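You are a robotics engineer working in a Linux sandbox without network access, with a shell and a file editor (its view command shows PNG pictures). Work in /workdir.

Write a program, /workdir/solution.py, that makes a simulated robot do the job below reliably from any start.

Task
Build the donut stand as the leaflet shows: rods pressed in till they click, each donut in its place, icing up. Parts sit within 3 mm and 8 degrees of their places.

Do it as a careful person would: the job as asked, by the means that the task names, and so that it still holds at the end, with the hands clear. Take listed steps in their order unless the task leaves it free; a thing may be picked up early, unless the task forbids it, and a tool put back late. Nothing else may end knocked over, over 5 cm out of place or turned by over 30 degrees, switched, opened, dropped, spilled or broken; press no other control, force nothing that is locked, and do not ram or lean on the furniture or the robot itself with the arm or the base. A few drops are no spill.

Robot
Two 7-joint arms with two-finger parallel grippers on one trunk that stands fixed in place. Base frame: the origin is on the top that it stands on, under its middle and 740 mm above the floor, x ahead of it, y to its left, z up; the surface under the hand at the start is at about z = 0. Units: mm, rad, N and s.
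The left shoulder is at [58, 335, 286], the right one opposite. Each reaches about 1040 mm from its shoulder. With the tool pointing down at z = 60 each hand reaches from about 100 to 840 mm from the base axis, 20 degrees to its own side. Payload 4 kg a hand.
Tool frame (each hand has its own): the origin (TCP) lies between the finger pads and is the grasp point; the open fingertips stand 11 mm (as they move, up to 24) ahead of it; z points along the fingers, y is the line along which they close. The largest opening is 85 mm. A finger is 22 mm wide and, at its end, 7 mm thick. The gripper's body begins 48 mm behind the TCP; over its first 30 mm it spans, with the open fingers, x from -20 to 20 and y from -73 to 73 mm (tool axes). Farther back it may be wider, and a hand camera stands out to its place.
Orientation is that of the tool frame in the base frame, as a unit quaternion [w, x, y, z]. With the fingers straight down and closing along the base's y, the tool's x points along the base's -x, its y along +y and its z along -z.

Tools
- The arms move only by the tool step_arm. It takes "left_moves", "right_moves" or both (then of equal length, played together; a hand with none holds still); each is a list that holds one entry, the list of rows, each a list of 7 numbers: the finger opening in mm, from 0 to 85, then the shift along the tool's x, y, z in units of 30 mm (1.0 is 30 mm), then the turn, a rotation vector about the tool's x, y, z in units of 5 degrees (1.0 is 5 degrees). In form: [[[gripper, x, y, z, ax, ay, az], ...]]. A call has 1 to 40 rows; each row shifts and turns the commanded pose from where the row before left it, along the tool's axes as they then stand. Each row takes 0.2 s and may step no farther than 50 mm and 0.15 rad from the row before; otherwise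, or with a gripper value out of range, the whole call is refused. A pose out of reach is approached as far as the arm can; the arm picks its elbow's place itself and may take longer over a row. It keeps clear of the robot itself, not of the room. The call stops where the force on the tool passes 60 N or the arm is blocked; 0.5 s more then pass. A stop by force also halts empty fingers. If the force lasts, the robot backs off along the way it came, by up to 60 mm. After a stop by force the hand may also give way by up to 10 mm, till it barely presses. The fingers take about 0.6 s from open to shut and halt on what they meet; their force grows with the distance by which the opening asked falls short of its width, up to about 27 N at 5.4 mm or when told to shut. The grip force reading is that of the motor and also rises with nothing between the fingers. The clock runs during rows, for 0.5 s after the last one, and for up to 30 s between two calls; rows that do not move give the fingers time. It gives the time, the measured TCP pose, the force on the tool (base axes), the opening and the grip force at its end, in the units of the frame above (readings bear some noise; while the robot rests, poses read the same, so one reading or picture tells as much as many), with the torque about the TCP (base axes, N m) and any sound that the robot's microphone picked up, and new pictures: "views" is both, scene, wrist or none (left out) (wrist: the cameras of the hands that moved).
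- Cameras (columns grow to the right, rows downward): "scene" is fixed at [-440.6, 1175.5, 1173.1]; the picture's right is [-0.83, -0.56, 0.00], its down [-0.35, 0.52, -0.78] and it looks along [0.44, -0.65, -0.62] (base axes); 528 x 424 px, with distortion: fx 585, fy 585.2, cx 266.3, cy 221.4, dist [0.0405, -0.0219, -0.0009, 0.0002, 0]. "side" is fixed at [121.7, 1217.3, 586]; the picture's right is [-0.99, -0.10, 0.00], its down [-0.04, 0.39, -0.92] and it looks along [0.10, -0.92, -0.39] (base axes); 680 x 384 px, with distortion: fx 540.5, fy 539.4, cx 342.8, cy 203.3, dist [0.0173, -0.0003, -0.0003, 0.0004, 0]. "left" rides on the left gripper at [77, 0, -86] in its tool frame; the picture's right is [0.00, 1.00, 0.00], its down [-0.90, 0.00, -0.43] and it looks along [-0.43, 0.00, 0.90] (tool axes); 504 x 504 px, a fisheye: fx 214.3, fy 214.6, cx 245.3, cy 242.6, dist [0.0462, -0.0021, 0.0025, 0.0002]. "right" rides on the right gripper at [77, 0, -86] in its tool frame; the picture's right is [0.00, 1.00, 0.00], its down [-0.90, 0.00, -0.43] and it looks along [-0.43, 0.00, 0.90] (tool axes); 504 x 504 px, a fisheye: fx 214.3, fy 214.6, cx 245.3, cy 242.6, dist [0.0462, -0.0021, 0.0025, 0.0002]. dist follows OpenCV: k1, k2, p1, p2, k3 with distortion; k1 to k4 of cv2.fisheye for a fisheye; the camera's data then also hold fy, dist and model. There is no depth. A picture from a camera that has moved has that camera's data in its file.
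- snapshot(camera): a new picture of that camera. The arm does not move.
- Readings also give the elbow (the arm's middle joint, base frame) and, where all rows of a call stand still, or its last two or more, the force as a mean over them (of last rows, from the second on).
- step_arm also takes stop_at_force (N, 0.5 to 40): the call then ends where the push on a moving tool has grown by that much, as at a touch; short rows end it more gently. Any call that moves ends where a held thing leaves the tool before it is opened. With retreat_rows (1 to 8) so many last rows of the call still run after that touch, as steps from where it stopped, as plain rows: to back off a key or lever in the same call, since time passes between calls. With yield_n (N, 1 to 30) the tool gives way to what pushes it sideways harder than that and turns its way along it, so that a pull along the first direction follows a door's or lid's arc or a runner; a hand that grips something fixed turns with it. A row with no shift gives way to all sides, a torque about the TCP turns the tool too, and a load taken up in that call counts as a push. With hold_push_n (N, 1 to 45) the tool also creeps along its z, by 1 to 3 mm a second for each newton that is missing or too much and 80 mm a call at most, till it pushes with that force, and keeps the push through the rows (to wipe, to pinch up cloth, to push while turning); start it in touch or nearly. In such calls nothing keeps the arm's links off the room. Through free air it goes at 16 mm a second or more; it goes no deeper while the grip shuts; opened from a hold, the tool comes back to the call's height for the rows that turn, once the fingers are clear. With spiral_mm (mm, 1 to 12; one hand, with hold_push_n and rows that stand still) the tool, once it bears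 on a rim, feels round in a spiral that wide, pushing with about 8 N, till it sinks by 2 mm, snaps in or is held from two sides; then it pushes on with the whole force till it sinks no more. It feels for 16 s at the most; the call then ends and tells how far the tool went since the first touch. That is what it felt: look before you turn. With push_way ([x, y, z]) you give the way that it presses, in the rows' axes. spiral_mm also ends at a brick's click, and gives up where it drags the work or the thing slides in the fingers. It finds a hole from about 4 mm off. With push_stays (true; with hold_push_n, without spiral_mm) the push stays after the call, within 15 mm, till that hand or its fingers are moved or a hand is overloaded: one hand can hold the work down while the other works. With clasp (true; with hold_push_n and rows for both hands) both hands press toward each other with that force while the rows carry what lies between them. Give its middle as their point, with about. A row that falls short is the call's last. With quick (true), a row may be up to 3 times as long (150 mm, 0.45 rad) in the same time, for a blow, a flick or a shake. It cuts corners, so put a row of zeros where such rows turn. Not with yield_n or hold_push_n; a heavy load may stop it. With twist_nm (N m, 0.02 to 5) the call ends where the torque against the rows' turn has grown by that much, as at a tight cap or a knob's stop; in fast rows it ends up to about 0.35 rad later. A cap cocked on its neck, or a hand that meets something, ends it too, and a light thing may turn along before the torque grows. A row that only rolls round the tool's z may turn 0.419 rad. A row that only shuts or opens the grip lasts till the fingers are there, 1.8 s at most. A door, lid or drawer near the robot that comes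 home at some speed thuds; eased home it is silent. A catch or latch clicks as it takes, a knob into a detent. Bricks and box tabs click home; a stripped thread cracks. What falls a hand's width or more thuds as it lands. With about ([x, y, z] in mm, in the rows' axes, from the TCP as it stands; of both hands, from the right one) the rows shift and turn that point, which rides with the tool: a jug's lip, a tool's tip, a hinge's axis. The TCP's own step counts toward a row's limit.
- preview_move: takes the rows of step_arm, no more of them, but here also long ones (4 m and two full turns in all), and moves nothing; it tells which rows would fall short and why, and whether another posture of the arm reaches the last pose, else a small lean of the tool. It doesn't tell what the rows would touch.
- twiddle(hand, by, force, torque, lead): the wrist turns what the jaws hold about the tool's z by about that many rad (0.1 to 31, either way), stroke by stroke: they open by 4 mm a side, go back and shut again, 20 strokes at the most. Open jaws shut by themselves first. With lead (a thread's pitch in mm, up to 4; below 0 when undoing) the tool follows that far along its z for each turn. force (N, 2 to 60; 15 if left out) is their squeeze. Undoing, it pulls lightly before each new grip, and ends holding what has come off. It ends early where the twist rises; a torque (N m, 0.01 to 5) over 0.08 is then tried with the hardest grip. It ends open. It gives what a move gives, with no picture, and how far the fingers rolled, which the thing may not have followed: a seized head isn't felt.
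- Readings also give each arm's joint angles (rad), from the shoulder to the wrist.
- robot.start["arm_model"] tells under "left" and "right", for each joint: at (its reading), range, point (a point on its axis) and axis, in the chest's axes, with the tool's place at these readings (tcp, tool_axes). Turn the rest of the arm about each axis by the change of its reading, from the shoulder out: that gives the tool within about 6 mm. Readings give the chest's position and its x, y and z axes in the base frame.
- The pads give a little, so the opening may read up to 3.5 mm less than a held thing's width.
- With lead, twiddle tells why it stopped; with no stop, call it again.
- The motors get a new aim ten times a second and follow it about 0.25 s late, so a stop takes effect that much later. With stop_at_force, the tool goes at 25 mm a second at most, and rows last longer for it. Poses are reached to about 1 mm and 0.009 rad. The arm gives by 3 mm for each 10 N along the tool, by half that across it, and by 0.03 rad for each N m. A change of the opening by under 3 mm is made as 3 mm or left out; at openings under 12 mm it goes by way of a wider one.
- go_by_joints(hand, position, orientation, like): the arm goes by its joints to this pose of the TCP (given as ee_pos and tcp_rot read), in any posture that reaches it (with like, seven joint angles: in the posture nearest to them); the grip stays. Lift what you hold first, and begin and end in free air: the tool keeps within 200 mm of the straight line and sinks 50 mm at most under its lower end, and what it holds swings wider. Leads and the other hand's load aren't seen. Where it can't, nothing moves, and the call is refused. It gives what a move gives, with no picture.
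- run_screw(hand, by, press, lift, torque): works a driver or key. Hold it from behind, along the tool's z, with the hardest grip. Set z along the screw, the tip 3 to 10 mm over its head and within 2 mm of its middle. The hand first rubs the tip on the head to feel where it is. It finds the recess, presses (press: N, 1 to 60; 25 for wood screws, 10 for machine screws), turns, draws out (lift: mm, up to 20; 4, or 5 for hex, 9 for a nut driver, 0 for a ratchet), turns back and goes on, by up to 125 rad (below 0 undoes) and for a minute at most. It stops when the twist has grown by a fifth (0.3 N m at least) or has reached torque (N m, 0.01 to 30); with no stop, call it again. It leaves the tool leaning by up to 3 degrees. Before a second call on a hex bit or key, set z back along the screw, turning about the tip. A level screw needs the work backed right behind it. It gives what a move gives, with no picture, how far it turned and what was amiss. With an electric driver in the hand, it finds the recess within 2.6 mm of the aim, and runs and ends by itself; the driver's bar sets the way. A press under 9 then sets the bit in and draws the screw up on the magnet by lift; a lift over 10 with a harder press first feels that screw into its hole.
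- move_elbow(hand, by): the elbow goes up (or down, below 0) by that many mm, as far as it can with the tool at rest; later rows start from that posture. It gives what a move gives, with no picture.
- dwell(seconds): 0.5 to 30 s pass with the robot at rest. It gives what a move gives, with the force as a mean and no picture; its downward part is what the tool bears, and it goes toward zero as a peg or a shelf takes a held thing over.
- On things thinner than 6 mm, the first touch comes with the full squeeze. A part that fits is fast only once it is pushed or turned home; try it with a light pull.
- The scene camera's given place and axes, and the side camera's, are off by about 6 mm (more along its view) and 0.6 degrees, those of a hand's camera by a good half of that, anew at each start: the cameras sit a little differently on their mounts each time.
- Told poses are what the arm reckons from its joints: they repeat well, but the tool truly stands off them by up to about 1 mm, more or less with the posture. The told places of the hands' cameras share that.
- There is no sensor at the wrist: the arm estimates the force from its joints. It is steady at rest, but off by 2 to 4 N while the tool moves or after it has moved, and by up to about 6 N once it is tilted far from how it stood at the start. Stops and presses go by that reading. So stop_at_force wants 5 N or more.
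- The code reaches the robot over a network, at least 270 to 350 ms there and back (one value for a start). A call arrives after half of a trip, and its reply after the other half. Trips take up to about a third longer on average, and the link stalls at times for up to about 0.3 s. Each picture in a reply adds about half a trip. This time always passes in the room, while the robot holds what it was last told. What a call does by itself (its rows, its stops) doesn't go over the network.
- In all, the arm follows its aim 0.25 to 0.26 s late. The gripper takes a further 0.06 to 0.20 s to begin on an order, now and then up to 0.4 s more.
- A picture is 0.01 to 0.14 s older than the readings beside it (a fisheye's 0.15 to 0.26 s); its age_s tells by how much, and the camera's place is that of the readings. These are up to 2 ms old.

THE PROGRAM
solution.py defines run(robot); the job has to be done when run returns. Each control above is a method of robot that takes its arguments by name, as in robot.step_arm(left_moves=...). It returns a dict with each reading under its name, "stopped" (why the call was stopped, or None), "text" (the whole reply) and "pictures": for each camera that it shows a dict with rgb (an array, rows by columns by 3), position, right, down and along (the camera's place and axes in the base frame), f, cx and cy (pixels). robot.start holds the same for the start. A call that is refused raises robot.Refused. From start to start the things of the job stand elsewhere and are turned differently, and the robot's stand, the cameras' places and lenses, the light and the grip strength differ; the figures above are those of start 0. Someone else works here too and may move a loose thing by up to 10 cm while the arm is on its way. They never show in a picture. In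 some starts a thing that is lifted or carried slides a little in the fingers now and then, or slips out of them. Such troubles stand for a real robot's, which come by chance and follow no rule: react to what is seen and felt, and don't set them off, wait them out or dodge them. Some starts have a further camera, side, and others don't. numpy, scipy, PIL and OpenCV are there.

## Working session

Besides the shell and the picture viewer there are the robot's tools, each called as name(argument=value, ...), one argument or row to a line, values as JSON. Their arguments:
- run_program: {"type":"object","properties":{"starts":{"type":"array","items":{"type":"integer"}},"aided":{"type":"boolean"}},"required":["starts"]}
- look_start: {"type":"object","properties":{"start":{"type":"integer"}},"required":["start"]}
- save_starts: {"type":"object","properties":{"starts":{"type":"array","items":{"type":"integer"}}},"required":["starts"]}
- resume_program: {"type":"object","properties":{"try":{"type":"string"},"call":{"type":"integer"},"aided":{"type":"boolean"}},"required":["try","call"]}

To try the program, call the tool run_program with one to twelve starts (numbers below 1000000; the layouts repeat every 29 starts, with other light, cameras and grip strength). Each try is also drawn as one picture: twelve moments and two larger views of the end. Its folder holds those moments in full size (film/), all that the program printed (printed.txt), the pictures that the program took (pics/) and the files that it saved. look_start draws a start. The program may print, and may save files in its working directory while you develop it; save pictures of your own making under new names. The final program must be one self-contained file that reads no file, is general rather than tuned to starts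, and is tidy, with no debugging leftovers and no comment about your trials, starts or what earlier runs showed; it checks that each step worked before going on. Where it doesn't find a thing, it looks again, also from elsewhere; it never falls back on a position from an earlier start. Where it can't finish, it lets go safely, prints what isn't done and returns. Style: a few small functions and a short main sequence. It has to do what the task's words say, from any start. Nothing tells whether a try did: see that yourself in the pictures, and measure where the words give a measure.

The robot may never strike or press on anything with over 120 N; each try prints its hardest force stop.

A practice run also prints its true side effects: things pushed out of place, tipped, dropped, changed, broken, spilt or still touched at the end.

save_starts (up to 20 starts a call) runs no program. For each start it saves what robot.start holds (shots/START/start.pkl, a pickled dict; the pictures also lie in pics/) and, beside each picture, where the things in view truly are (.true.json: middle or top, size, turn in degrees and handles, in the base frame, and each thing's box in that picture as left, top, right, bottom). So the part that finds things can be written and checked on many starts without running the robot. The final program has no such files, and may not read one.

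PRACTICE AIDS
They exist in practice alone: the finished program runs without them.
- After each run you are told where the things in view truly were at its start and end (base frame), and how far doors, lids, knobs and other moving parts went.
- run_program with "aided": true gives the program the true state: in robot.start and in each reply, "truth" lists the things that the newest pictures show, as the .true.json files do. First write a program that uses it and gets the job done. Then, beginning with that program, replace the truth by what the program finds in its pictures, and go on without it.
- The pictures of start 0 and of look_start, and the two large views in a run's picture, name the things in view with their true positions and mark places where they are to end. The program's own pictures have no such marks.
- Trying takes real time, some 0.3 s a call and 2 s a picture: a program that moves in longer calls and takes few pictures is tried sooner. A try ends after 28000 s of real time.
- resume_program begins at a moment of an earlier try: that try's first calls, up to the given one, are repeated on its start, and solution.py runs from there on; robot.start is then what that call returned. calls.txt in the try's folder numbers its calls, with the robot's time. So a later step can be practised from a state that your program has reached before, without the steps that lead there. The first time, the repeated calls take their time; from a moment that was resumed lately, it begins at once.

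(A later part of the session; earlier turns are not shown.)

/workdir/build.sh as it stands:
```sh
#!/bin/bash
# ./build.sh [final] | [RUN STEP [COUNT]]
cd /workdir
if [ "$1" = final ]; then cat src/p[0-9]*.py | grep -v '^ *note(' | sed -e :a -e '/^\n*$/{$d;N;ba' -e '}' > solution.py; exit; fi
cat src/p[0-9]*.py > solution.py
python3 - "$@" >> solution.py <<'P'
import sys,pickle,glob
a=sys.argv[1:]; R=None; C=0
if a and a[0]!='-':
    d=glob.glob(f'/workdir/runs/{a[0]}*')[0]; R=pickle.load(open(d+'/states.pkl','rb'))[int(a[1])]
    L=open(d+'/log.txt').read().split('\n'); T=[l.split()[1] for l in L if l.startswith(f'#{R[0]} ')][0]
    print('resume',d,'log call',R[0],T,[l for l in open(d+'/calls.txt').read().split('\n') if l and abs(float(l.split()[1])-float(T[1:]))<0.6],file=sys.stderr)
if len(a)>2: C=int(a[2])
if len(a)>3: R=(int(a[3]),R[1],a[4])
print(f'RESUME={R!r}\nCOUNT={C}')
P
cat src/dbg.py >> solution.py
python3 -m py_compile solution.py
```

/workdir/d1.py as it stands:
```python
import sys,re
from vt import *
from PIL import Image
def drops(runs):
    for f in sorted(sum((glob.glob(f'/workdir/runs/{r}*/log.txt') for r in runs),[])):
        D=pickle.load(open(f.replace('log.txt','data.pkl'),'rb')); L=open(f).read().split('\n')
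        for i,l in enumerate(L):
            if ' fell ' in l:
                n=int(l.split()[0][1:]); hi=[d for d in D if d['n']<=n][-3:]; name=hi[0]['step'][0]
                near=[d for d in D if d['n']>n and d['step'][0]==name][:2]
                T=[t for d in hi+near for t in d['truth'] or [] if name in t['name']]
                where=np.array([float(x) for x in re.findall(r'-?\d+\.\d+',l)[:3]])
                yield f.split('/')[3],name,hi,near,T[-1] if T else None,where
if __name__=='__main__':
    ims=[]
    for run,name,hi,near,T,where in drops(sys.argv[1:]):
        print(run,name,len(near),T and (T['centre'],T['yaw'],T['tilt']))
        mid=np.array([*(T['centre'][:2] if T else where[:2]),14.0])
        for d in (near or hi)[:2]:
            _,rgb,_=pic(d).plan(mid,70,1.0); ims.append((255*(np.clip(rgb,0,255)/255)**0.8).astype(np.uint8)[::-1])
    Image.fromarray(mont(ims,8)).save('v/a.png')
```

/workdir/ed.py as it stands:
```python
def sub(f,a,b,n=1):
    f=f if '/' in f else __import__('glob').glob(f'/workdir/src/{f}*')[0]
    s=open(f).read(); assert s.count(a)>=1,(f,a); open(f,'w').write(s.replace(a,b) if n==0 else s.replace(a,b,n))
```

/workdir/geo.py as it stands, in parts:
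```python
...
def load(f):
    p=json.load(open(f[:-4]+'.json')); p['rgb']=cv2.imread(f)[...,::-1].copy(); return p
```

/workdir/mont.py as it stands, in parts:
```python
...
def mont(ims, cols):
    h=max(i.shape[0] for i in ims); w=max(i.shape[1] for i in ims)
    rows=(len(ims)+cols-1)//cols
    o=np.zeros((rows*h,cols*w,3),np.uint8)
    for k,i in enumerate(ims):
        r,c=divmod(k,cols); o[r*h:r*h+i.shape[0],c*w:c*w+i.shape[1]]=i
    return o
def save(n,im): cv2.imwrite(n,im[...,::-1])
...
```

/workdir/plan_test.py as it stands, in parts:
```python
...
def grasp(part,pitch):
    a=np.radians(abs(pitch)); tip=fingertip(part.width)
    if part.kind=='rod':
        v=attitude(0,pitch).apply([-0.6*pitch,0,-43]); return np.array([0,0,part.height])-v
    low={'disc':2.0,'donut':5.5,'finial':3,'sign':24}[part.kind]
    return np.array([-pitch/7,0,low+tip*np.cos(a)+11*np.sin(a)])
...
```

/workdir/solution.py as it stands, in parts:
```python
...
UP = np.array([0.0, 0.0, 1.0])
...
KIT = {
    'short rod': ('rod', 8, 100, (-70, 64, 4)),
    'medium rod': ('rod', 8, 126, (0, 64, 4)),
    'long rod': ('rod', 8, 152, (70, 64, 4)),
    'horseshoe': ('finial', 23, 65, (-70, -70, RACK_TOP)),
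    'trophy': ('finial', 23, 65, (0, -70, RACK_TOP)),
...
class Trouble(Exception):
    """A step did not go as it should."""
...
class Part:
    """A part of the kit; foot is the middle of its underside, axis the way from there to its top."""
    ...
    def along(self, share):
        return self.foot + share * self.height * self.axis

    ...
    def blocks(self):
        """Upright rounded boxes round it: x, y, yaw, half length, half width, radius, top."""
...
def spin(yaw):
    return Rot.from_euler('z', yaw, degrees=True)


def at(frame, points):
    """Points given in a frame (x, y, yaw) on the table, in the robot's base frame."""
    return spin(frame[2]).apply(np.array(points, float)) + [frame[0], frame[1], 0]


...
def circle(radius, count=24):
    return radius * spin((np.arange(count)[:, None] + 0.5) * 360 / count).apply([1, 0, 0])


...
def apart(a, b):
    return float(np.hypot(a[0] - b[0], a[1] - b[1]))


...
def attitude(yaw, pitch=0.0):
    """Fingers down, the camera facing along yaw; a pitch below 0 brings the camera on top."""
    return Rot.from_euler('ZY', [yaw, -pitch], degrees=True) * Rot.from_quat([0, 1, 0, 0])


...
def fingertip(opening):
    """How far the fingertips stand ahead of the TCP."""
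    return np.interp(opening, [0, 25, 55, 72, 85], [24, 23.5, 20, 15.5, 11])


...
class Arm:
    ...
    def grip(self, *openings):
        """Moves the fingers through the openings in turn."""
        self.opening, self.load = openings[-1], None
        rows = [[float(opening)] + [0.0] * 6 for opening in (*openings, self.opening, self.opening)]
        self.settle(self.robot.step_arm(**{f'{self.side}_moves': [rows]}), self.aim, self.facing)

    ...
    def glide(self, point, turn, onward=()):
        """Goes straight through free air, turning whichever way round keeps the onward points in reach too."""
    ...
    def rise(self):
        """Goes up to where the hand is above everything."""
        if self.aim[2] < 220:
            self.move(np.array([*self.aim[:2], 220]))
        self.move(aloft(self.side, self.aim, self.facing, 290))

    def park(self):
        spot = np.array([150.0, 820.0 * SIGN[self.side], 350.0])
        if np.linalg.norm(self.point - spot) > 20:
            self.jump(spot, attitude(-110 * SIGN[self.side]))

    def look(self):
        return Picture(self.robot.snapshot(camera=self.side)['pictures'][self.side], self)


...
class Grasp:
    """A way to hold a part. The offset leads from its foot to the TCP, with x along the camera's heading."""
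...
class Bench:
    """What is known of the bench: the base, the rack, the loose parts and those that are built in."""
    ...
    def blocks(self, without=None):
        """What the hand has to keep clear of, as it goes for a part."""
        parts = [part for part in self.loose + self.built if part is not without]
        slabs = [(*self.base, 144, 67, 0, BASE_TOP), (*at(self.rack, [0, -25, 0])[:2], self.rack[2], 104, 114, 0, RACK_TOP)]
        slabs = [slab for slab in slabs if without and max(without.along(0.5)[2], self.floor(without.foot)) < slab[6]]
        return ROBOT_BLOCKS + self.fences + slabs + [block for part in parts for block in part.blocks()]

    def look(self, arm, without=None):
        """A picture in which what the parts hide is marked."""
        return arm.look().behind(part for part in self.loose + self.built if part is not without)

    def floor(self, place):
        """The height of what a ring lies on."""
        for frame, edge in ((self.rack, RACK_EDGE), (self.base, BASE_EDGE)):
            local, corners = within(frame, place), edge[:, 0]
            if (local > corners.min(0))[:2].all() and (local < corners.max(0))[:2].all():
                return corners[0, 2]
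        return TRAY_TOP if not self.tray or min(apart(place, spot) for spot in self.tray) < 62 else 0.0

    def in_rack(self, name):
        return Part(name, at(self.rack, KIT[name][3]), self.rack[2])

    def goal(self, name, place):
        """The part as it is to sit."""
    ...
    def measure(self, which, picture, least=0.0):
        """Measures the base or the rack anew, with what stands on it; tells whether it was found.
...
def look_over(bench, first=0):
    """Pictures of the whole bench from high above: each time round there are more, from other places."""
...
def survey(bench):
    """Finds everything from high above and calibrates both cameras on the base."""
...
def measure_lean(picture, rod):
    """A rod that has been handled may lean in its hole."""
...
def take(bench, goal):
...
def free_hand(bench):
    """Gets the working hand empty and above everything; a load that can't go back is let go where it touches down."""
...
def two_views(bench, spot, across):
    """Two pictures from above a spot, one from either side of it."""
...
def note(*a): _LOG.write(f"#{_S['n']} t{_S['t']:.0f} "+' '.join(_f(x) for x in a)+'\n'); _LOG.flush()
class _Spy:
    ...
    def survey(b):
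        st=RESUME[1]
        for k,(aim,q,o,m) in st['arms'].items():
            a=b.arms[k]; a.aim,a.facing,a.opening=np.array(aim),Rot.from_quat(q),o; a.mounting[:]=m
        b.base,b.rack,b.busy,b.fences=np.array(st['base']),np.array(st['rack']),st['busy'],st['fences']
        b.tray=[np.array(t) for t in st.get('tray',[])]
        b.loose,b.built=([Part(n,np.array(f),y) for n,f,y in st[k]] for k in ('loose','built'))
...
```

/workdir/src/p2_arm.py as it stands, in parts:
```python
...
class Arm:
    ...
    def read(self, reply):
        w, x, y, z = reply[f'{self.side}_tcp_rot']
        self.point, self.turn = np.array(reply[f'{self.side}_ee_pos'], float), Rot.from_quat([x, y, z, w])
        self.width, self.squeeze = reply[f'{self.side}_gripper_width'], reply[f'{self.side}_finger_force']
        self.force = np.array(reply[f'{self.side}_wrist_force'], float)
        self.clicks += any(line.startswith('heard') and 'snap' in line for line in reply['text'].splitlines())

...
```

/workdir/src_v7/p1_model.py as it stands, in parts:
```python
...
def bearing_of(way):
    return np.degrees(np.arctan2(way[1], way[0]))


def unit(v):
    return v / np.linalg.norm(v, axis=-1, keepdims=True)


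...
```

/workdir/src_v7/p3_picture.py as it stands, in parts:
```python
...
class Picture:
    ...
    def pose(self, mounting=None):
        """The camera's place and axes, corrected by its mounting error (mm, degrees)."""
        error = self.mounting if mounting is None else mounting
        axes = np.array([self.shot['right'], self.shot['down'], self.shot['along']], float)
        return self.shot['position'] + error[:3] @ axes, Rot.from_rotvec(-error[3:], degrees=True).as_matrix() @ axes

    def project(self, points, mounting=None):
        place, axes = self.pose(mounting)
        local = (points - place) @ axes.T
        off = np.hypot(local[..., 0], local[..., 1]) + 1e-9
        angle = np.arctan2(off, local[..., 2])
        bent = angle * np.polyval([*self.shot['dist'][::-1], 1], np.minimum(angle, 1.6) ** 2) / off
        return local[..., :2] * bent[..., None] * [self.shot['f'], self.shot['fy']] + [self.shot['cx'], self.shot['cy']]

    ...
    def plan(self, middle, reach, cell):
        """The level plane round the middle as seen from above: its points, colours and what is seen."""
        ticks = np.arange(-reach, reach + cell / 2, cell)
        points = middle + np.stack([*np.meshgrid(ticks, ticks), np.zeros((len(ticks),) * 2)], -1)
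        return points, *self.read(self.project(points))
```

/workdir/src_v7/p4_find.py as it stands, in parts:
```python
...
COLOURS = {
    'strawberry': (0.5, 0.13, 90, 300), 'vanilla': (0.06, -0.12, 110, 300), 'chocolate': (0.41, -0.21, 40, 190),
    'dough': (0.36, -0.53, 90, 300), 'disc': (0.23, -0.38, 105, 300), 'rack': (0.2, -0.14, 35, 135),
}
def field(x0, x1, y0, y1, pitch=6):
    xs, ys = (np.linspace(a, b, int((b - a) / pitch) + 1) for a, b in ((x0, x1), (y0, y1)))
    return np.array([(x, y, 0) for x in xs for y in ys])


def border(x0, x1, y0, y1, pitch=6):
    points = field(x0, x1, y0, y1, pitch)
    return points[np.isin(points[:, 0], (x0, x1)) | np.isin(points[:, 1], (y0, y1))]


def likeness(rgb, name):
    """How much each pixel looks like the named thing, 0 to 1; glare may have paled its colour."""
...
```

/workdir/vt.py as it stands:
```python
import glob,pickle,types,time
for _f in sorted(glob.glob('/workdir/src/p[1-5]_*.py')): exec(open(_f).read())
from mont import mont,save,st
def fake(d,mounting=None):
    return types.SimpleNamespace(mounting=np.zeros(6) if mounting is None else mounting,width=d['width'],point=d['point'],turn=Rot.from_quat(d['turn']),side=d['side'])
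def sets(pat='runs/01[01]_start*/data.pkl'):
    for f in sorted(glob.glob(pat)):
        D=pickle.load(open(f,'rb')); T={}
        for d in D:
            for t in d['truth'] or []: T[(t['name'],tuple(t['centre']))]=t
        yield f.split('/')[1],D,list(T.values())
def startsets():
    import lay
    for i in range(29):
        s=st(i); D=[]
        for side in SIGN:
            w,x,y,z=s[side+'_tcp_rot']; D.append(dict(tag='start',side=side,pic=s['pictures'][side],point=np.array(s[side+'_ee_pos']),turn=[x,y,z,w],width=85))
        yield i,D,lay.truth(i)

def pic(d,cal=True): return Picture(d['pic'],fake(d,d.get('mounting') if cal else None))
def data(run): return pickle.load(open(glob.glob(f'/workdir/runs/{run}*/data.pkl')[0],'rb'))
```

```bash
cd /workdir; python3 - <<'E'
from ed import sub
sub('p1','''    """A part of the kit; foot is the middle of its underside, axis the way from there to its top."""

    def __init__(self, name, foot, yaw=0.0, axis=UP):
        self.name, self.foot, self.yaw, self.axis = name, foot, yaw, axis
''','''    """A part of the kit; foot is the middle of its underside, axis the way from there to its top."""

    def __init__(self, name, foot, yaw=0.0, axis=UP, racked=False):
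        self.name, self.foot, self.yaw, self.axis, self.racked = name, foot, yaw, axis, racked
''')
sub('p7','''return Part(name, at(self.rack, KIT[name][3]), self.rack[2])''','''return Part(name, at(self.rack, KIT[name][3]), self.rack[2], racked=True)''')
sub('p7','''[part for part in self.loose if part.home and not part.lying]''','''[part for part in self.loose if part.racked]''')
sub('p7','''        slabs = [slab for slab in slabs if without and max(without.along(0.5)[2], self.floor(without.foot)) < slab[6]]
''','''        ground = min(self.floor(without.along(share)) for share in (0.1, 0.5)) if without else np.inf
        slabs = [slab for slab in slabs if slab[6] > ground]
''')
sub('p7','''"""The height of what a ring lies on."""''','''"""The height of what a part would lie on."""''')
sub('p8','''    elif not part.lying:
        if apart(part.foot, goal.foot) > 10 and not bench.measure('rack', bench.look(arm)):
            raise Trouble('the rack is not where it was')
        if part.kind == 'rod' and bench.setbacks[part.name]:
            measure_lean(arm.look(), part)
''','''    elif part.racked and not bench.measure('rack', bench.look(arm)):
        raise Trouble('the rack is not where it was')
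    if part.kind == 'rod' and not part.lying and bench.setbacks[part.name]:
        measure_lean(arm.look(), part)
''')
sub('p8','''            blocks, headings = bench.blocks(part), (0, 180) if part.lying else grasp.headings
''','''            blocks = bench.blocks(part)
            headings = grasp.headings if not part.lying else (0, 180) if part.kind == 'rod' else (0,)
''')
sub('p6','''        return [Grasp(p, [2.5, 0, part.height / 2 + shift] - attitude(0, p).apply([-11, 0, 24]), 8, 14,
                      cost=abs(p - 45) / 40 + abs(shift) / 30) for p in (45, 55, 35) for shift in (0, -15, 15)]
''','''        depth, spots = {'finial': (10, [18]), 'sign': (1.5, [19])}.get(part.kind, (2.5, part.height / 2 + np.r_[0, -15, 15]))
        return [Grasp(p, [depth, 0, spot] - attitude(0, p).apply([-11, 0, fingertip(part.width)]), part.width, 14,
                      cost=abs(p - 45) / 40 + abs(spot - spots[0]) / 30) for p in (45, 55, 35) for spot in spots]
''')
sub('p6','''return 0 if taken == set_down else''','''return 0 if taken == set_down or part.lying else''')
sub('p9','''def two_views(bench, spot, across):
    """Two pictures from above a spot, one from either side of it."""
''','''def views_of(bench, spot, offsets):
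    """Pictures from above a spot, with the camera aside by each of the offsets."""
''')
sub('p9','''[spot + s * across - turn.apply([77, 0, height]) for s in (-70, 70)]''','''[spot + offset - turn.apply([77, 0, height]) for offset in offsets]''')
sub('p9','''(165, 230)))''','''(115, 165, 230)))''')
sub('p9','''two_views(bench, middle, spin(frame[2]).apply([0, 1, 0]))''','''views_of(bench, middle, spin(frame[2]).apply([[0, -70, 0], [0, 70, 0]]))''')
E
cat > exp_drop.py <<'E'

def _exp(robot):
    b=Bench(robot); survey(b); rng=np.random.default_rng(int(abs(b.base[0]*1000)))
    for name in ('rose','horseshoe','trophy','sign'):
        _S['step']=(name,'drop'); note('STEP',0,name)
        try:
            g=b.in_rack(name); g.foot=g.foot+[0,0,0]; g2=Part(name,g.foot+[0,11,0],g.yaw)
            take(b,g2); arm=b.load.arm
            s=rng.uniform(0.0,0.9); spot=np.array([*(arm.aim[:2]*(1-s)+s*b.base[:2]+rng.uniform(-50,50,2)),arm.aim[2]])
            try: arm.glide(spot,spin(rng.uniform(-70,70))*arm.facing*Rot.from_euler('xy',rng.normal(0,6,2),degrees=True))
            except Trouble as t: note('TROUBLE',t)
            where=arm.point.copy(); arm.grip(arm.width+8); b.load=None; arm.rise()
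            k0=len(_DATA); pictures=next(look_over(b))
            T=[t for d in _DATA[k0:] for t in d['truth'] or [] if name in t['name']]
            mid=np.array([*(T[-1]['centre'][:2] if T else where[:2]),14.0]); note('fell',where,T[-1:] and str(T[-1]))
            views_of(b,mid,circle(90,4))
        except Trouble as t: note('TROUBLE',t); free_hand(b)
    for a in b.arms.values(): a.park()
_run=_exp
E
sed -i 's/==name\]\[:2\]/==name][:4]/' d1.py
./build.sh - 0 0 && cat exp_drop.py >> solution.py; python3 -m py_compile solution.py
```

```text
(no output)
```

run_program(
  starts=[7,9,10,11,13,14,16],
  aided=true,
)

```text
start 7: the program ran to its end; ended at 530 s after 223 calls; force stops 0; side effects: none; picture: runs/047_start7/film.png
truly, at the start (base frame, mm): marble base middle [253.0, 38.0, 12.0], turned 71.0 degrees; oak disc middle [351.0, -211.0, 26.0], turned -107.0 degrees; strawberry ring donut middle [320.0, 414.0, 18.0], turned -129.0 degrees; vanilla ring donut middle [399.0, 414.0, 18.0], turned -82.0 degrees; chocolate ring donut middle [241.0, 414.0, 18.0], turned -35.0 degrees; horseshoe finial middle [282.0, -195.0, 52.0], turned -107.0 degrees; oak disc middle [329.0, -282.0, 26.0], turned -107.0 degrees; chocolate ring donut middle [241.0, 335.0, 18.0], turned 153.0 degrees; strawberry ring donut middle [320.0, 335.0, 18.0], turned -160.0 degrees; vanilla ring donut middle [399.0, 335.0, 18.0], turned -113.0 degrees; strawberry ring donut middle [320.0, 256.0, 18.0], turned -66.0 degrees; trophy finial middle [262.0, -262.0, 51.0], turned -107.0 degrees; oak disc middle [307.0, -354.0, 26.0], turned -107.0 degrees; vanilla ring donut middle [399.0, 256.0, 18.0], turned 122.0 degrees; chocolate ring donut middle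 [241.0, 256.0, 18.0], turned 169.0 degrees; rose finial middle [241.0, -329.0, 51.0], turned -107.0 degrees
truly, at the end (base frame, mm): marble base middle [253.0, 38.0, 12.0], turned 71.0 degrees; oak disc middle [351.0, -211.0, 26.0], turned -107.0 degrees; strawberry ring donut middle [320.0, 414.0, 18.0], turned -129.0 degrees; vanilla ring donut middle [399.0, 414.0, 18.0], turned -82.0 degrees; chocolate ring donut middle [241.0, 414.0, 18.0], turned -35.0 degrees; horseshoe finial middle [329.0, -209.0, 35.0], turned -135.0 degrees; oak disc middle [328.0, -282.0, 26.0], turned -107.0 degrees; chocolate ring donut middle [241.0, 335.0, 18.0], turned 153.0 degrees; strawberry ring donut middle [320.0, 335.0, 18.0], turned -160.0 degrees; vanilla ring donut middle [399.0, 335.0, 18.0], turned -113.0 degrees; strawberry ring donut middle [320.0, 256.0, 18.0], turned -66.0 degrees; trophy finial middle [127.0, -119.0, 10.0], turned 75.0 degrees; oak disc middle [307.0, -354.0, 26.0], turned -107.0 degrees; vanilla ring donut middle [399.0, 256.0, 18.0], turned 122.0 degrees; chocolate ring donut middle [241.0, 256.0, 18.0], turned 169.0 degrees; rose finial middle [172.0, -147.0, 8.0], turned -53.0 degrees

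start 9: the program ran to its end; ended at 535 s after 224 calls; force stops 0; side effects: none; picture: runs/047_start9/film.png
truly, at the start (base frame, mm): marble base middle [268.0, -34.0, 12.0], turned -159.0 degrees; oak disc middle [353.0, -244.0, 26.0], turned -87.0 degrees; strawberry ring donut middle [300.0, 306.0, 18.0], turned -132.0 degrees; vanilla ring donut middle [378.0, 302.0, 18.0], turned -85.0 degrees; chocolate ring donut middle [221.0, 310.0, 18.0], turned -38.0 degrees; horseshoe finial middle [284.0, -252.0, 52.0], turned -87.0 degrees; oak disc middle [357.0, -319.0, 26.0], turned -87.0 degrees; chocolate ring donut middle [216.0, 231.0, 18.0], turned 150.0 degrees; strawberry ring donut middle [295.0, 227.0, 18.0], turned -163.0 degrees; vanilla ring donut middle [374.0, 223.0, 18.0], turned -116.0 degrees; strawberry ring donut middle [291.0, 148.0, 18.0], turned -69.0 degrees; trophy finial middle [287.0, -322.0, 51.0], turned -87.0 degrees; oak disc middle [360.0, -394.0, 26.0], turned -87.0 degrees; vanilla ring donut middle [370.0, 144.0, 18.0], turned 119.0 degrees; chocolate ring donut middle [212.0, 152.0, 18.0], turned 166.0 degrees; rose finial middle [290.0, -392.0, 51.0], turned -87.0 degrees
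truly, at the end (base frame, mm): marble base middle [268.0, -34.0, 12.0], turned -159.0 degrees; oak disc middle [353.0, -244.0, 26.0], turned -87.0 degrees; strawberry ring donut middle [300.0, 306.0, 18.0], turned -132.0 degrees; vanilla ring donut middle [378.0, 302.0, 18.0], turned -85.0 degrees; chocolate ring donut middle [221.0, 310.0, 18.0], turned -38.0 degrees; horseshoe finial middle [304.0, -95.0, 27.0], turned -151.0 degrees; oak disc middle [357.0, -319.0, 26.0], turned -87.0 degrees; chocolate ring donut middle [216.0, 231.0, 18.0], turned 150.0 degrees; strawberry ring donut middle [295.0, 227.0, 18.0], turned -163.0 degrees; vanilla ring donut middle [374.0, 223.0, 18.0], turned -116.0 degrees; strawberry ring donut middle [291.0, 148.0, 18.0], turned -69.0 degrees; trophy finial middle [197.0, -262.0, 16.0], turned 110.0 degrees; oak disc middle [360.0, -394.0, 26.0], turned -87.0 degrees; vanilla ring donut middle [370.0, 144.0, 18.0], turned 119.0 degrees; chocolate ring donut middle [212.0, 152.0, 18.0], turned 166.0 degrees; rose finial middle [365.0, -473.0, 8.0], turned 141.0 degrees

start 10: the program ran to its end; ended at 509 s after 221 calls; force stops 0; side effects: none; picture: runs/047_start10/film.png
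truly, at the start (base frame, mm): marble base middle [258.0, 35.0, 12.0], turned -67.0 degrees; oak disc middle [290.0, -206.0, 26.0], turned -68.0 degrees; strawberry ring donut middle [304.0, 426.0, 18.0], turned -131.0 degrees; vanilla ring donut middle [382.0, 423.0, 18.0], turned -84.0 degrees; chocolate ring donut middle [225.0, 428.0, 18.0], turned -37.0 degrees; horseshoe finial middle [227.0, -236.0, 52.0], turned -68.0 degrees; oak disc middle [318.0, -275.0, 26.0], turned -68.0 degrees; chocolate ring donut middle [222.0, 349.0, 18.0], turned 151.0 degrees; strawberry ring donut middle [301.0, 347.0, 18.0], turned -162.0 degrees; vanilla ring donut middle [380.0, 344.0, 18.0], turned -115.0 degrees; strawberry ring donut middle [299.0, 268.0, 18.0], turned -68.0 degrees; trophy finial middle [253.0, -301.0, 51.0], turned -68.0 degrees; oak disc middle [346.0, -345.0, 26.0], turned -68.0 degrees; vanilla ring donut middle [378.0, 266.0, 18.0], turned 120.0 degrees; chocolate ring donut middle [220.0, 270.0, 18.0], turned 167.0 degrees; rose finial middle [279.0, -366.0, 51.0], turned -68.0 degrees
truly, at the end (base frame, mm): marble base middle [258.0, 35.0, 12.0], turned -67.0 degrees; oak disc middle [290.0, -206.0, 26.0], turned -68.0 degrees; strawberry ring donut middle [304.0, 426.0, 18.0], turned -131.0 degrees; vanilla ring donut middle [382.0, 423.0, 18.0], turned -84.0 degrees; chocolate ring donut middle [225.0, 428.0, 18.0], turned -37.0 degrees; horseshoe finial middle [250.0, -194.0, 23.0], turned -173.0 degrees; oak disc middle [318.0, -275.0, 26.0], turned -68.0 degrees; chocolate ring donut middle [222.0, 349.0, 18.0], turned 151.0 degrees; strawberry ring donut middle [301.0, 347.0, 18.0], turned -162.0 degrees; vanilla ring donut middle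 [380.0, 344.0, 18.0], turned -115.0 degrees; strawberry ring donut middle [299.0, 268.0, 18.0], turned -68.0 degrees; trophy finial middle [370.0, -143.0, 20.0], turned 130.0 degrees; oak disc middle [346.0, -345.0, 26.0], turned -68.0 degrees; vanilla ring donut middle [378.0, 266.0, 18.0], turned 120.0 degrees; chocolate ring donut middle [220.0, 270.0, 18.0], turned 167.0 degrees; rose finial middle [165.0, -42.0, 8.0], turned 84.0 degrees

start 11: the program ran to its end; ended at 513 s after 221 calls; force stops 0; side effects: none; picture: runs/047_start11/film.png
truly, at the start (base frame, mm): marble base middle [237.0, -30.0, 12.0], turned 34.0 degrees; oak disc middle [292.0, -250.0, 26.0], turned -101.0 degrees; strawberry ring donut middle [270.0, 352.0, 18.0], turned -121.0 degrees; vanilla ring donut middle [349.0, 363.0, 18.0], turned -74.0 degrees; chocolate ring donut middle [192.0, 342.0, 18.0], turned -27.0 degrees; horseshoe finial middle [222.0, -242.0, 52.0], turned -101.0 degrees; oak disc middle [278.0, -324.0, 26.0], turned -101.0 degrees; chocolate ring donut middle [203.0, 264.0, 18.0], turned 161.0 degrees; strawberry ring donut middle [281.0, 274.0, 18.0], turned -152.0 degrees; vanilla ring donut middle [359.0, 285.0, 18.0], turned -105.0 degrees; strawberry ring donut middle [291.0, 196.0, 18.0], turned -58.0 degrees; trophy finial middle [209.0, -311.0, 51.0], turned -101.0 degrees; oak disc middle [264.0, -398.0, 26.0], turned -101.0 degrees; vanilla ring donut middle [370.0, 206.0, 18.0], turned 130.0 degrees; chocolate ring donut middle [213.0, 185.0, 18.0], turned 177.0 degrees; rose finial middle [196.0, -380.0, 51.0], turned -101.0 degrees
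truly, at the end (base frame, mm): marble base middle [237.0, -30.0, 12.0], turned 34.0 degrees; oak disc middle [291.0, -250.0, 26.0], turned -101.0 degrees; strawberry ring donut middle [270.0, 352.0, 18.0], turned -121.0 degrees; vanilla ring donut middle [349.0, 363.0, 18.0], turned -74.0 degrees; chocolate ring donut middle [192.0, 342.0, 18.0], turned -27.0 degrees; horseshoe finial middle [225.0, -59.0, 30.0], turned -142.0 degrees; oak disc middle [277.0, -324.0, 26.0], turned -101.0 degrees; chocolate ring donut middle [203.0, 264.0, 18.0], turned 161.0 degrees; strawberry ring donut middle [281.0, 274.0, 18.0], turned -152.0 degrees; vanilla ring donut middle [359.0, 285.0, 18.0], turned -105.0 degrees; strawberry ring donut middle [291.0, 196.0, 18.0], turned -58.0 degrees; trophy finial middle [289.0, -4.0, 34.0], turned -30.0 degrees; oak disc middle [263.0, -398.0, 26.0], turned -101.0 degrees; vanilla ring donut middle [370.0, 206.0, 18.0], turned 130.0 degrees; chocolate ring donut middle [213.0, 185.0, 18.0], turned 177.0 degrees; rose finial middle [360.0, -128.0, 8.0], turned 81.0 degrees

start 13: the program ran to its end; ended at 555 s after 230 calls; force stops 0; side effects: none; picture: runs/047_start13/film.png
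truly, at the start (base frame, mm): marble base middle [278.0, -55.0, 12.0], turned -33.0 degrees; oak disc middle [285.0, -263.0, 26.0], turned -83.0 degrees; strawberry ring donut middle [311.0, 320.0, 18.0], turned -129.0 degrees; vanilla ring donut middle [390.0, 319.0, 18.0], turned -82.0 degrees; chocolate ring donut middle [232.0, 320.0, 18.0], turned -35.0 degrees; horseshoe finial middle [216.0, -276.0, 52.0], turned -83.0 degrees; oak disc middle [293.0, -337.0, 26.0], turned -83.0 degrees; chocolate ring donut middle [232.0, 241.0, 18.0], turned 153.0 degrees; strawberry ring donut middle [311.0, 241.0, 18.0], turned -160.0 degrees; vanilla ring donut middle [390.0, 240.0, 18.0], turned -113.0 degrees; strawberry ring donut middle [310.0, 162.0, 18.0], turned -66.0 degrees; trophy finial middle [224.0, -345.0, 51.0], turned -83.0 degrees; oak disc middle [302.0, -412.0, 26.0], turned -83.0 degrees; vanilla ring donut middle [389.0, 161.0, 18.0], turned 122.0 degrees; chocolate ring donut middle [231.0, 162.0, 18.0], turned 169.0 degrees; rose finial middle [232.0, -415.0, 51.0], turned -83.0 degrees
truly, at the end (base frame, mm): marble base middle [278.0, -55.0, 12.0], turned -33.0 degrees; oak disc middle [285.0, -263.0, 26.0], turned -83.0 degrees; strawberry ring donut middle [311.0, 320.0, 18.0], turned -129.0 degrees; vanilla ring donut middle [390.0, 319.0, 18.0], turned -82.0 degrees; chocolate ring donut middle [232.0, 320.0, 18.0], turned -35.0 degrees; horseshoe finial middle [122.0, -208.0, 6.0], turned -44.0 degrees; oak disc middle [293.0, -337.0, 26.0], turned -83.0 degrees; chocolate ring donut middle [232.0, 241.0, 18.0], turned 153.0 degrees; strawberry ring donut middle [311.0, 241.0, 18.0], turned -160.0 degrees; vanilla ring donut middle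 [390.0, 240.0, 18.0], turned -113.0 degrees; strawberry ring donut middle [310.0, 162.0, 18.0], turned -66.0 degrees; trophy finial middle [149.0, -112.0, 8.0], turned 29.0 degrees; oak disc middle [302.0, -412.0, 26.0], turned -83.0 degrees; vanilla ring donut middle [389.0, 161.0, 18.0], turned 122.0 degrees; chocolate ring donut middle [231.0, 162.0, 18.0], turned 169.0 degrees; rose finial middle [267.0, -76.0, 32.0], turned -77.0 degrees

start 14: the program ran to its end; ended at 488 s after 218 calls; force stops 0; side effects: none; picture: runs/047_start14/film.png
truly, at the start (base frame, mm): marble base middle [238.0, 34.0, 12.0], turned 83.0 degrees; oak disc middle [318.0, -201.0, 26.0], turned -95.0 degrees; strawberry ring donut middle [311.0, 422.0, 18.0], turned -130.0 degrees; vanilla ring donut middle [390.0, 421.0, 18.0], turned -83.0 degrees; chocolate ring donut middle [232.0, 423.0, 18.0], turned -36.0 degrees; horseshoe finial middle [247.0, -200.0, 52.0], turned -95.0 degrees; oak disc middle [311.0, -276.0, 26.0], turned -95.0 degrees; chocolate ring donut middle [231.0, 344.0, 18.0], turned 152.0 degrees; strawberry ring donut middle [310.0, 343.0, 18.0], turned -161.0 degrees; vanilla ring donut middle [389.0, 342.0, 18.0], turned -114.0 degrees; strawberry ring donut middle [310.0, 264.0, 18.0], turned -67.0 degrees; trophy finial middle [241.0, -269.0, 51.0], turned -95.0 degrees; oak disc middle [304.0, -350.0, 26.0], turned -95.0 degrees; vanilla ring donut middle [389.0, 263.0, 18.0], turned 121.0 degrees; chocolate ring donut middle [231.0, 265.0, 18.0], turned 168.0 degrees; rose finial middle [235.0, -339.0, 51.0], turned -95.0 degrees
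truly, at the end (base frame, mm): marble base middle [238.0, 34.0, 12.0], turned 83.0 degrees; oak disc middle [318.0, -201.0, 26.0], turned -95.0 degrees; strawberry ring donut middle [311.0, 422.0, 18.0], turned -130.0 degrees; vanilla ring donut middle [390.0, 421.0, 18.0], turned -83.0 degrees; chocolate ring donut middle [232.0, 423.0, 18.0], turned -36.0 degrees; horseshoe finial middle [269.0, -102.0, 29.0], turned 46.0 degrees; oak disc middle [311.0, -276.0, 26.0], turned -95.0 degrees; chocolate ring donut middle [231.0, 344.0, 18.0], turned 152.0 degrees; strawberry ring donut middle [310.0, 343.0, 18.0], turned -161.0 degrees; vanilla ring donut middle [389.0, 342.0, 18.0], turned -114.0 degrees; strawberry ring donut middle [310.0, 264.0, 18.0], turned -67.0 degrees; trophy finial middle [308.0, -132.0, 8.0], turned 93.0 degrees; oak disc middle [304.0, -350.0, 26.0], turned -95.0 degrees; vanilla ring donut middle [389.0, 263.0, 18.0], turned 121.0 degrees; chocolate ring donut middle [231.0, 265.0, 18.0], turned 168.0 degrees; rose finial middle [253.0, -228.0, 51.0], turned -51.0 degrees

start 16: the program ran to its end; ended at 523 s after 223 calls; force stops 0; side effects: none; picture: runs/047_start16/film.png
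truly, at the start (base frame, mm): marble base middle [247.0, 30.0, 12.0], turned 165.0 degrees; oak disc middle [297.0, -200.0, 26.0], turned -76.0 degrees; strawberry ring donut middle [282.0, 387.0, 18.0], turned -124.0 degrees; vanilla ring donut middle [361.0, 394.0, 18.0], turned -77.0 degrees; chocolate ring donut middle [203.0, 380.0, 18.0], turned -30.0 degrees; horseshoe finial middle [230.0, -222.0, 52.0], turned -76.0 degrees; oak disc middle [315.0, -273.0, 26.0], turned -76.0 degrees; chocolate ring donut middle [210.0, 302.0, 18.0], turned 158.0 degrees; strawberry ring donut middle [289.0, 308.0, 18.0], turned -155.0 degrees; vanilla ring donut middle [367.0, 315.0, 18.0], turned -108.0 degrees; strawberry ring donut middle [295.0, 230.0, 18.0], turned -61.0 degrees; trophy finial middle [247.0, -289.0, 51.0], turned -76.0 degrees; oak disc middle [333.0, -345.0, 26.0], turned -76.0 degrees; vanilla ring donut middle [374.0, 236.0, 18.0], turned 127.0 degrees; chocolate ring donut middle [217.0, 223.0, 18.0], turned 174.0 degrees; rose finial middle [264.0, -358.0, 51.0], turned -76.0 degrees
truly, at the end (base frame, mm): marble base middle [247.0, 30.0, 12.0], turned 165.0 degrees; oak disc middle [297.0, -200.0, 26.0], turned -76.0 degrees; strawberry ring donut middle [282.0, 387.0, 18.0], turned -124.0 degrees; vanilla ring donut middle [361.0, 394.0, 18.0], turned -77.0 degrees; chocolate ring donut middle [203.0, 380.0, 18.0], turned -30.0 degrees; horseshoe finial middle [296.0, -171.0, 29.0], turned 24.0 degrees; oak disc middle [315.0, -273.0, 26.0], turned -76.0 degrees; chocolate ring donut middle [210.0, 302.0, 18.0], turned 158.0 degrees; strawberry ring donut middle [289.0, 308.0, 18.0], turned -155.0 degrees; vanilla ring donut middle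 [367.0, 315.0, 18.0], turned -108.0 degrees; strawberry ring donut middle [295.0, 230.0, 18.0], turned -61.0 degrees; trophy finial middle [246.0, -76.0, 10.0], turned -36.0 degrees; oak disc middle [333.0, -345.0, 26.0], turned -76.0 degrees; vanilla ring donut middle [374.0, 236.0, 18.0], turned 127.0 degrees; chocolate ring donut middle [217.0, 223.0, 18.0], turned 174.0 degrees; rose finial middle [253.0, -427.0, 10.0], turned 22.0 degrees
```

```bash
cd /workdir; cat > proto.py <<'E'
COLOURS.update({'rose': (0.88, 0.08, 40, 300), 'horseshoe': (-0.48, -0.34, 35, 300), 'trophy': (-0.25, 0.49, 40, 300)})

def upright(points):
    """Points of the level plane, stood up in the plane of x and z."""
    return points[:, [0, 2, 1]]


def gold(rgb):
    return np.clip(5 * np.log((rgb[..., 1] + 3) / (rgb[..., 2] + 3)) - 0.4, 0, 1) * (rgb[..., 0] > rgb[..., 1])


def white(rgb, grey):
    return np.clip(2.5 - 14 * np.ptp(np.log(rgb + 3), axis=-1), 0, 1) * np.clip(4 * (rgb[..., 0] / grey - 1), 0, 1)


def slate(rgb, grey):
    return np.clip(6 * (0.8 - rgb[..., 0] / grey), 0, 1) * np.clip(2.5 - 16 * np.log((rgb[..., 0] + 3) / (rgb[..., 1] + 3)), 0, 1)


def showing(view, look, places, turns, points):
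    """How much the points of a thing have a look, for each of its places and turns."""
    rgb, seen = view.read(view.project(places[:, None] + points @ turns.inv().as_matrix()))
    return np.where(seen, look(rgb), 0.3).mean(1)


def finial_scores(view, name, places, turns):
    see = lambda look, points: showing(view, look, places, turns, points)
    cap = lambda rgb: likeness(rgb, name)
    sight = turns.inv().apply(unit(view.pose()[0] - places))
    across = unit(np.cross(sight, UP))[:, None]
    ring = circle(1, 16)
    out = ring[:, :1] * across + ring[:, 1:2] * np.cross(sight[:, None], across)
    rim = 11.5 * unit(out * [1, 1, 0]) + 11 * np.sign(out * UP)
    figure, beside = upright(np.vstack([circle(14, 16), circle(9, 6)])) + 35 * UP, upright(circle(27, 12)) + 35 * UP
    front, back = (see(look, figure) - 0.5 * see(look, beside) for look in (cap if name == 'rose' else gold, lambda rgb: white(rgb, view.grey)))
    return 0.5*see(cap, 0.8*rim)+0.5*see(cap,0.4*rim) - 0.7*see(cap, rim + 2.5 * out) + np.where(sight[:, 1] < 0, 0.6 * front, 0.4 * back)


def sign_scores(view, name, places, turns):
    see = lambda look, points: showing(view, look, places, turns, upright(points))
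    dark = lambda rgb: slate(rgb, view.grey)
    return (0.6 * see(dark, field(-34, 34, -16, -1, 5)) + 0.4 * see(dark, border(-34, 34, -16, 16, 5)) - 0.6 * see(dark, border(-41, 41, -23, 23, 8))
            + 0.4 * see(lambda rgb: np.clip(rgb[..., 0] / view.grey - 0.5, 0, 1), field(-24, 24, 4, 10, 3)))


def find_pose(views, name, near, reach=15, count=3000):
    random, score = np.random.default_rng(0), sign_scores if name == 'sign' else finial_scores
    places, turns = near + random.normal(0, [reach, reach, 10], (count, 3)), Rot.random(count, random)
    for spread in (6, 6, 5, 4, 3, 2, 1.5, 1, 0.5, 0):
        scores = np.mean([score(view, name, places, turns) for view in views], 0)
        best = np.argsort(-scores)[np.arange(count) % 60]
        anew = random.random((count, 1)) < spread / 10
        places = places[best] + random.normal(0, spread*0.6, (count, 3)) * (np.arange(count) >= 60)[:, None]
        turns = turns[best] * Rot.from_rotvec(random.normal(0, np.where(anew, 2, spread / 12), (count, 3)) * (np.arange(count) >= 60)[:, None])
    return scores.max(), places[0], turns[0]
E
cat > d4.py <<'E'
from d1 import *
exec(open('proto.py').read())
ims=[]
for run,name,hi,near,T,where in drops(sys.argv[2:]):
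    if (name=='sign')!=(sys.argv[1]=='s') or not near: continue
    mid=np.array([*(T['centre'][:2] if T else where[:2]),20.0]); views=[pic(d) for d in near]
    for v in views: v.grey=np.median(v.plan(mid,200,8)[1][...,0])
    t=time.time(); s,p,R=find_pose(views,name,mid,40 if name=='sign' else 15); ax=R.apply(UP); fr=R.apply([0,-1,0])
    c=p+21*ax
    print(run[4:],name[:4],round(s,2),(c-T['centre']).round() if T else p.round(),'tilt',np.degrees(np.arccos(ax[2])).round(),'yaw',bearing_of(R.apply([1,0,0])).round(),'fz',fr[2].round(1),'|',T and (T['centre'][2],T['yaw'],T['tilt']),round(time.time()-t,1),round(views[0].pose()[0][2]))
    for v in views[::2]:
        im=(255*(np.clip(v.rgb,0,255)/255)**0.8).astype(np.uint8); c=v.project(p[None])[0]
        M=np.float32([[1.3,0,70-1.3*c[0]],[0,1.3,70-1.3*c[1]]]); im=cv2.warpAffine(im,M,(141,141))
        P=[upright(border(-36,36,-18,18,6)),np.array([[0,0,12.]])] if name=='sign' else [np.vstack([circle(11.5,12)+z*UP for z in (-11,11)]),upright(circle(16,16))+35*UP]
        for look,pts in enumerate(P):
            for q in v.project(p+R.apply(pts)): cv2.circle(im,tuple((M@[*q,1]).round().astype(int).tolist()),int(len(pts)==1)*2,(0,255,255) if look==0 else (255,0,255),-1)
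        ims.append(im)
Image.fromarray(mont(ims,8)).save('v/a.png')
E
python3 d4.py f 047
```

```text
start10 rose 1.17 [-0. -1.  1.] tilt 103.0 yaw 87.0 fz -0.9 | (8.0, 84.0, 101) 2.3 214
start10 hors 1.03 [21. 10. -7.] tilt 94.0 yaw -122.0 fz 0.8 | (23.0, -173.0, 65) 2.0 264
start10 trop 1.1 [0. 1. 4.] tilt 118.0 yaw 135.0 fz -0.9 | (20.0, 130.0, 135) 2.0 264
start11 rose 1.14 [1. 1. 1.] tilt 103.0 yaw 120.0 fz -1.0 | (8.0, 123.0, 101) 2.4 212
start11 hors 1.09 [ 35. -13.   2.] tilt 112.0 yaw -108.0 fz 0.5 | (30.0, -142.0, 107) 1.8 211
start11 trop 0.98 [-24.  -6. -11.] tilt 129.0 yaw -151.0 fz -0.6 | (34.0, -30.0, 96) 2.0 211
start13 rose 0.98 [ 1. -1.  1.] tilt 100.0 yaw -72.0 fz -0.9 | (32.0, -77.0, 101) 2.3 215
start13 trop 1.11 [ 1. -1.  0.] tilt 98.0 yaw 27.0 fz -1.0 | (8.0, 29.0, 101) 2.0 216
start14 rose 0.69 [ -1.  -5. -32.] tilt 162.0 yaw 138.0 fz 0.3 | (51.0, -55.0, 0) 2.3 331
start14 hors 1.08 [-1.  0.  1.] tilt 100.0 yaw 54.0 fz -1.0 | (32.0, 51.0, 101) 2.0 216
start14 trop 0.92 [0. 3. 2.] tilt 99.0 yaw 118.0 fz -0.4 | (8.0, 93.0, 101) 2.1 217
start16 rose 1.01 [-16. -23.   2.] tilt 99.0 yaw -60.0 fz -0.4 | (10.0, 22.0, 96) 2.5 264
start16 hors 1.03 [ -4. -30.   7.] tilt 109.0 yaw 143.0 fz 0.9 | (29.0, 24.0, 138) 2.0 262
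start16 trop 1.19 [-1. -0.  1.] tilt 98.0 yaw -17.0 fz 0.4 | (10.0, -36.0, 96) 2.0 212
start7 rose 1.21 [-0. -1.  2.] tilt 102.0 yaw -92.0 fz -0.9 | (8.0, -90.0, 101) 2.4 270
start7 hors 1.24 [-2. -0.  3.] tilt 84.0 yaw -135.0 fz 0.9 | (35.0, -135.0, 84) 2.1 270
start7 trop 1.27 [ 0. -1.  2.] tilt 97.0 yaw 58.0 fz 0.4 | (10.0, 76.0, 96) 2.1 220
start9 rose 1.02 [1. 1. 1.] tilt 99.0 yaw 137.0 fz -0.8 | (8.0, 141.0, 101) 2.4 264
start9 hors 1.07 [-0. -0. -2.] tilt 125.0 yaw -154.0 fz 0.8 | (27.0, -151.0, 121) 2.1 218
```

View /workdir/v/a.png

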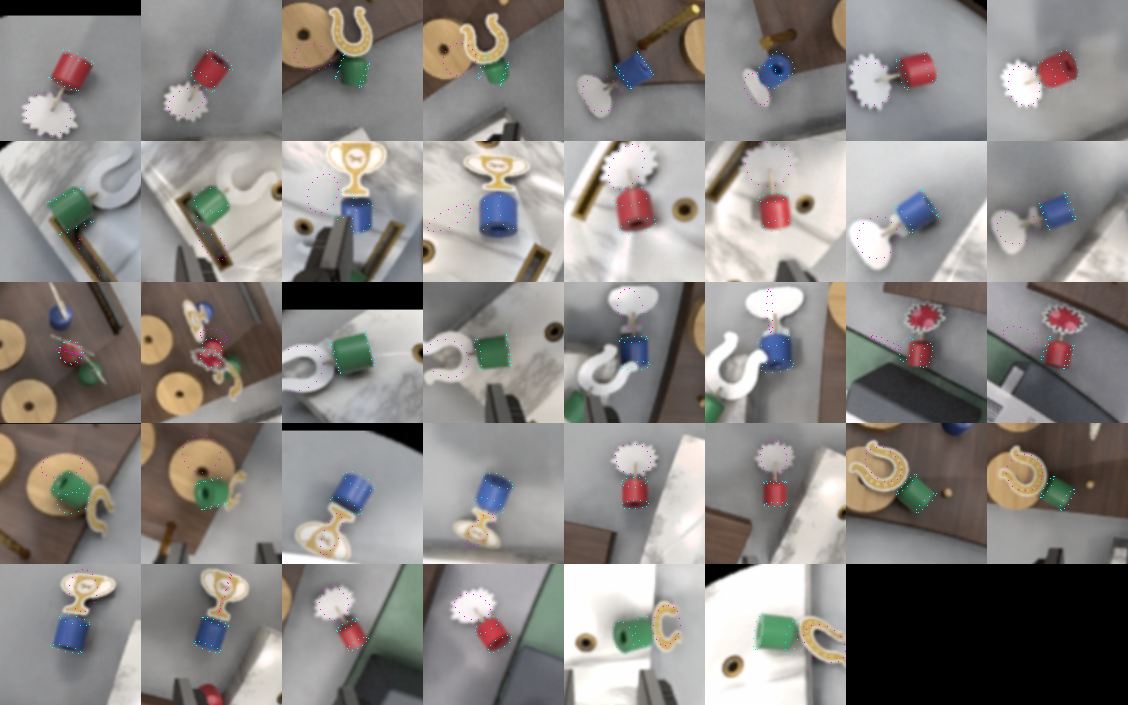

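```bash
cd /workdir; python3 - <<'E'
s=open('proto.py').read()
a=s.index('    figure, beside ='); b=s.index('def sign_scores')
s=s[:a]+'''    figure, beside = (upright(ring * (size + more) + [0, rise, 0]) for more in (0, [10, 10, 0]) for *size, rise in [FIGURES[name]] for size in [np.array([*size,0])])
    ink = cap if name == 'rose' else gold
    card = lambda rgb: np.maximum(white(rgb, view.grey), ink(rgb) * (sight[:, 1:2] < 0))
    return (0.5*see(cap, 0.8*rim)+0.5*see(cap,0.4*rim) - 0.7*see(cap, rim + 2.5 * out) + 0.5 * (see(card, figure) - see(card, beside))
            + 0.3 * (sight[:, 1] < 0) * (see(ink, figure) - see(ink, beside)))


'''+s[b:]
a=s.index('def find_pose')
s=s[:a]+'''FIGURES={'rose': (11, 11, 36), 'trophy': (12, 7, 40), 'horseshoe': (15, 15, 34)}

def climb(score, near, reach, climbers=80, tries=25):
    random = np.random.default_rng(0)
    places, turns = near + random.normal(0, [reach, reach, min(reach, 10)], (6000, 3)), Rot.random(6000, random)
    best = np.argsort(-score(places, turns))[:climbers]
    for spread in (5, 4, 3, 2, 1.5, 1, 0.5):
        steps = random.normal(0, spread, (climbers * tries, 6)) * (np.arange(climbers * tries) % tries > 0)[:, None]
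        places, turns = places[best.repeat(tries)] + steps[:, :3] * min(1, reach/5), turns[best.repeat(tries)] * Rot.from_rotvec(steps[:, 3:] / 18)
        scores = score(places, turns)
        best = scores.reshape(climbers, tries).argmax(1) + tries * np.arange(climbers)
    return scores.max(), places[scores.argmax()], turns[scores.argmax()]


def find_pose(views, name, near, reach=15):
    def score(places, turns):
        return np.mean([(sign_scores if name == 'sign' else finial_scores)(view, name, places, turns) for view in views], 0)
    return climb(score, climb(score, near, reach)[1], 2)
'''
open('proto.py','w').write(s)
E
python3 d4.py f 047
```

```text
start10 rose 1.28 [ 0. -1.  1.] tilt 102.0 yaw -96.0 fz 1.0 | (8.0, 84.0, 101) 3.4 214
start10 hors 1.04 [-1.  1.  4.] tilt 81.0 yaw -176.0 fz 1.0 | (23.0, -173.0, 65) 2.5 264
start10 trop 1.23 [ 0. -0.  1.] tilt 124.0 yaw -47.0 fz 0.8 | (20.0, 130.0, 135) 2.5 264
start11 rose 1.2 [1. 0. 1.] tilt 102.0 yaw 123.0 fz -1.0 | (8.0, 123.0, 101) 3.5 212
start11 hors 0.98 [31. -6. 10.] tilt 74.0 yaw 162.0 fz -0.3 | (30.0, -142.0, 107) 2.7 211
start11 trop 0.97 [ -6. -40.  -6.] tilt 113.0 yaw -164.0 fz 0.8 | (34.0, -30.0, 96) 2.6 211
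start13 rose 1.04 [ 1. -1. -0.] tilt 103.0 yaw -77.0 fz -1.0 | (32.0, -77.0, 101) 3.4 215
start13 trop 1.24 [ 2. -1.  1.] tilt 95.0 yaw -151.0 fz 1.0 | (8.0, 29.0, 101) 2.5 216
start14 rose 0.67 [ 3. -2. -4.] tilt 14.0 yaw -36.0 fz 0.2 | (51.0, -55.0, 0) 3.5 331
start14 hors 1.13 [-2.  0.  0.] tilt 101.0 yaw -128.0 fz 1.0 | (32.0, 51.0, 101) 2.8 216
start14 trop 0.95 [ 0. -0.  2.] tilt 100.0 yaw -89.0 fz 1.0 | (8.0, 93.0, 101) 2.7 217
start16 rose 1.01 [-2. -1.  7.] tilt 89.0 yaw 25.0 fz 0.7 | (10.0, 22.0, 96) 3.6 264
start16 hors 0.94 [ -5. -30.   7.] tilt 110.0 yaw 139.0 fz 0.9 | (29.0, 24.0, 138) 2.7 262
start16 trop 1.34 [-0. -1.  0.] tilt 98.0 yaw -37.0 fz 1.0 | (10.0, -36.0, 96) 2.7 212
start7 rose 1.33 [-0. -1.  2.] tilt 100.0 yaw -89.0 fz -1.0 | (8.0, -90.0, 101) 3.3 270
start7 hors 1.19 [-2. -0.  4.] tilt 84.0 yaw -133.0 fz 0.9 | (35.0, -135.0, 84) 2.5 270
start7 trop 1.33 [ 0. -1. -0.] tilt 101.0 yaw 80.0 fz 0.9 | (10.0, 76.0, 96) 2.4 220
start9 rose 0.95 [1. 1. 3.] tilt 94.0 yaw -37.0 fz 1.0 | (8.0, 141.0, 101) 3.3 264
start9 hors 1.13 [ 0. -1. -1.] tilt 120.0 yaw -153.0 fz 0.8 | (27.0, -151.0, 121) 2.5 218
```

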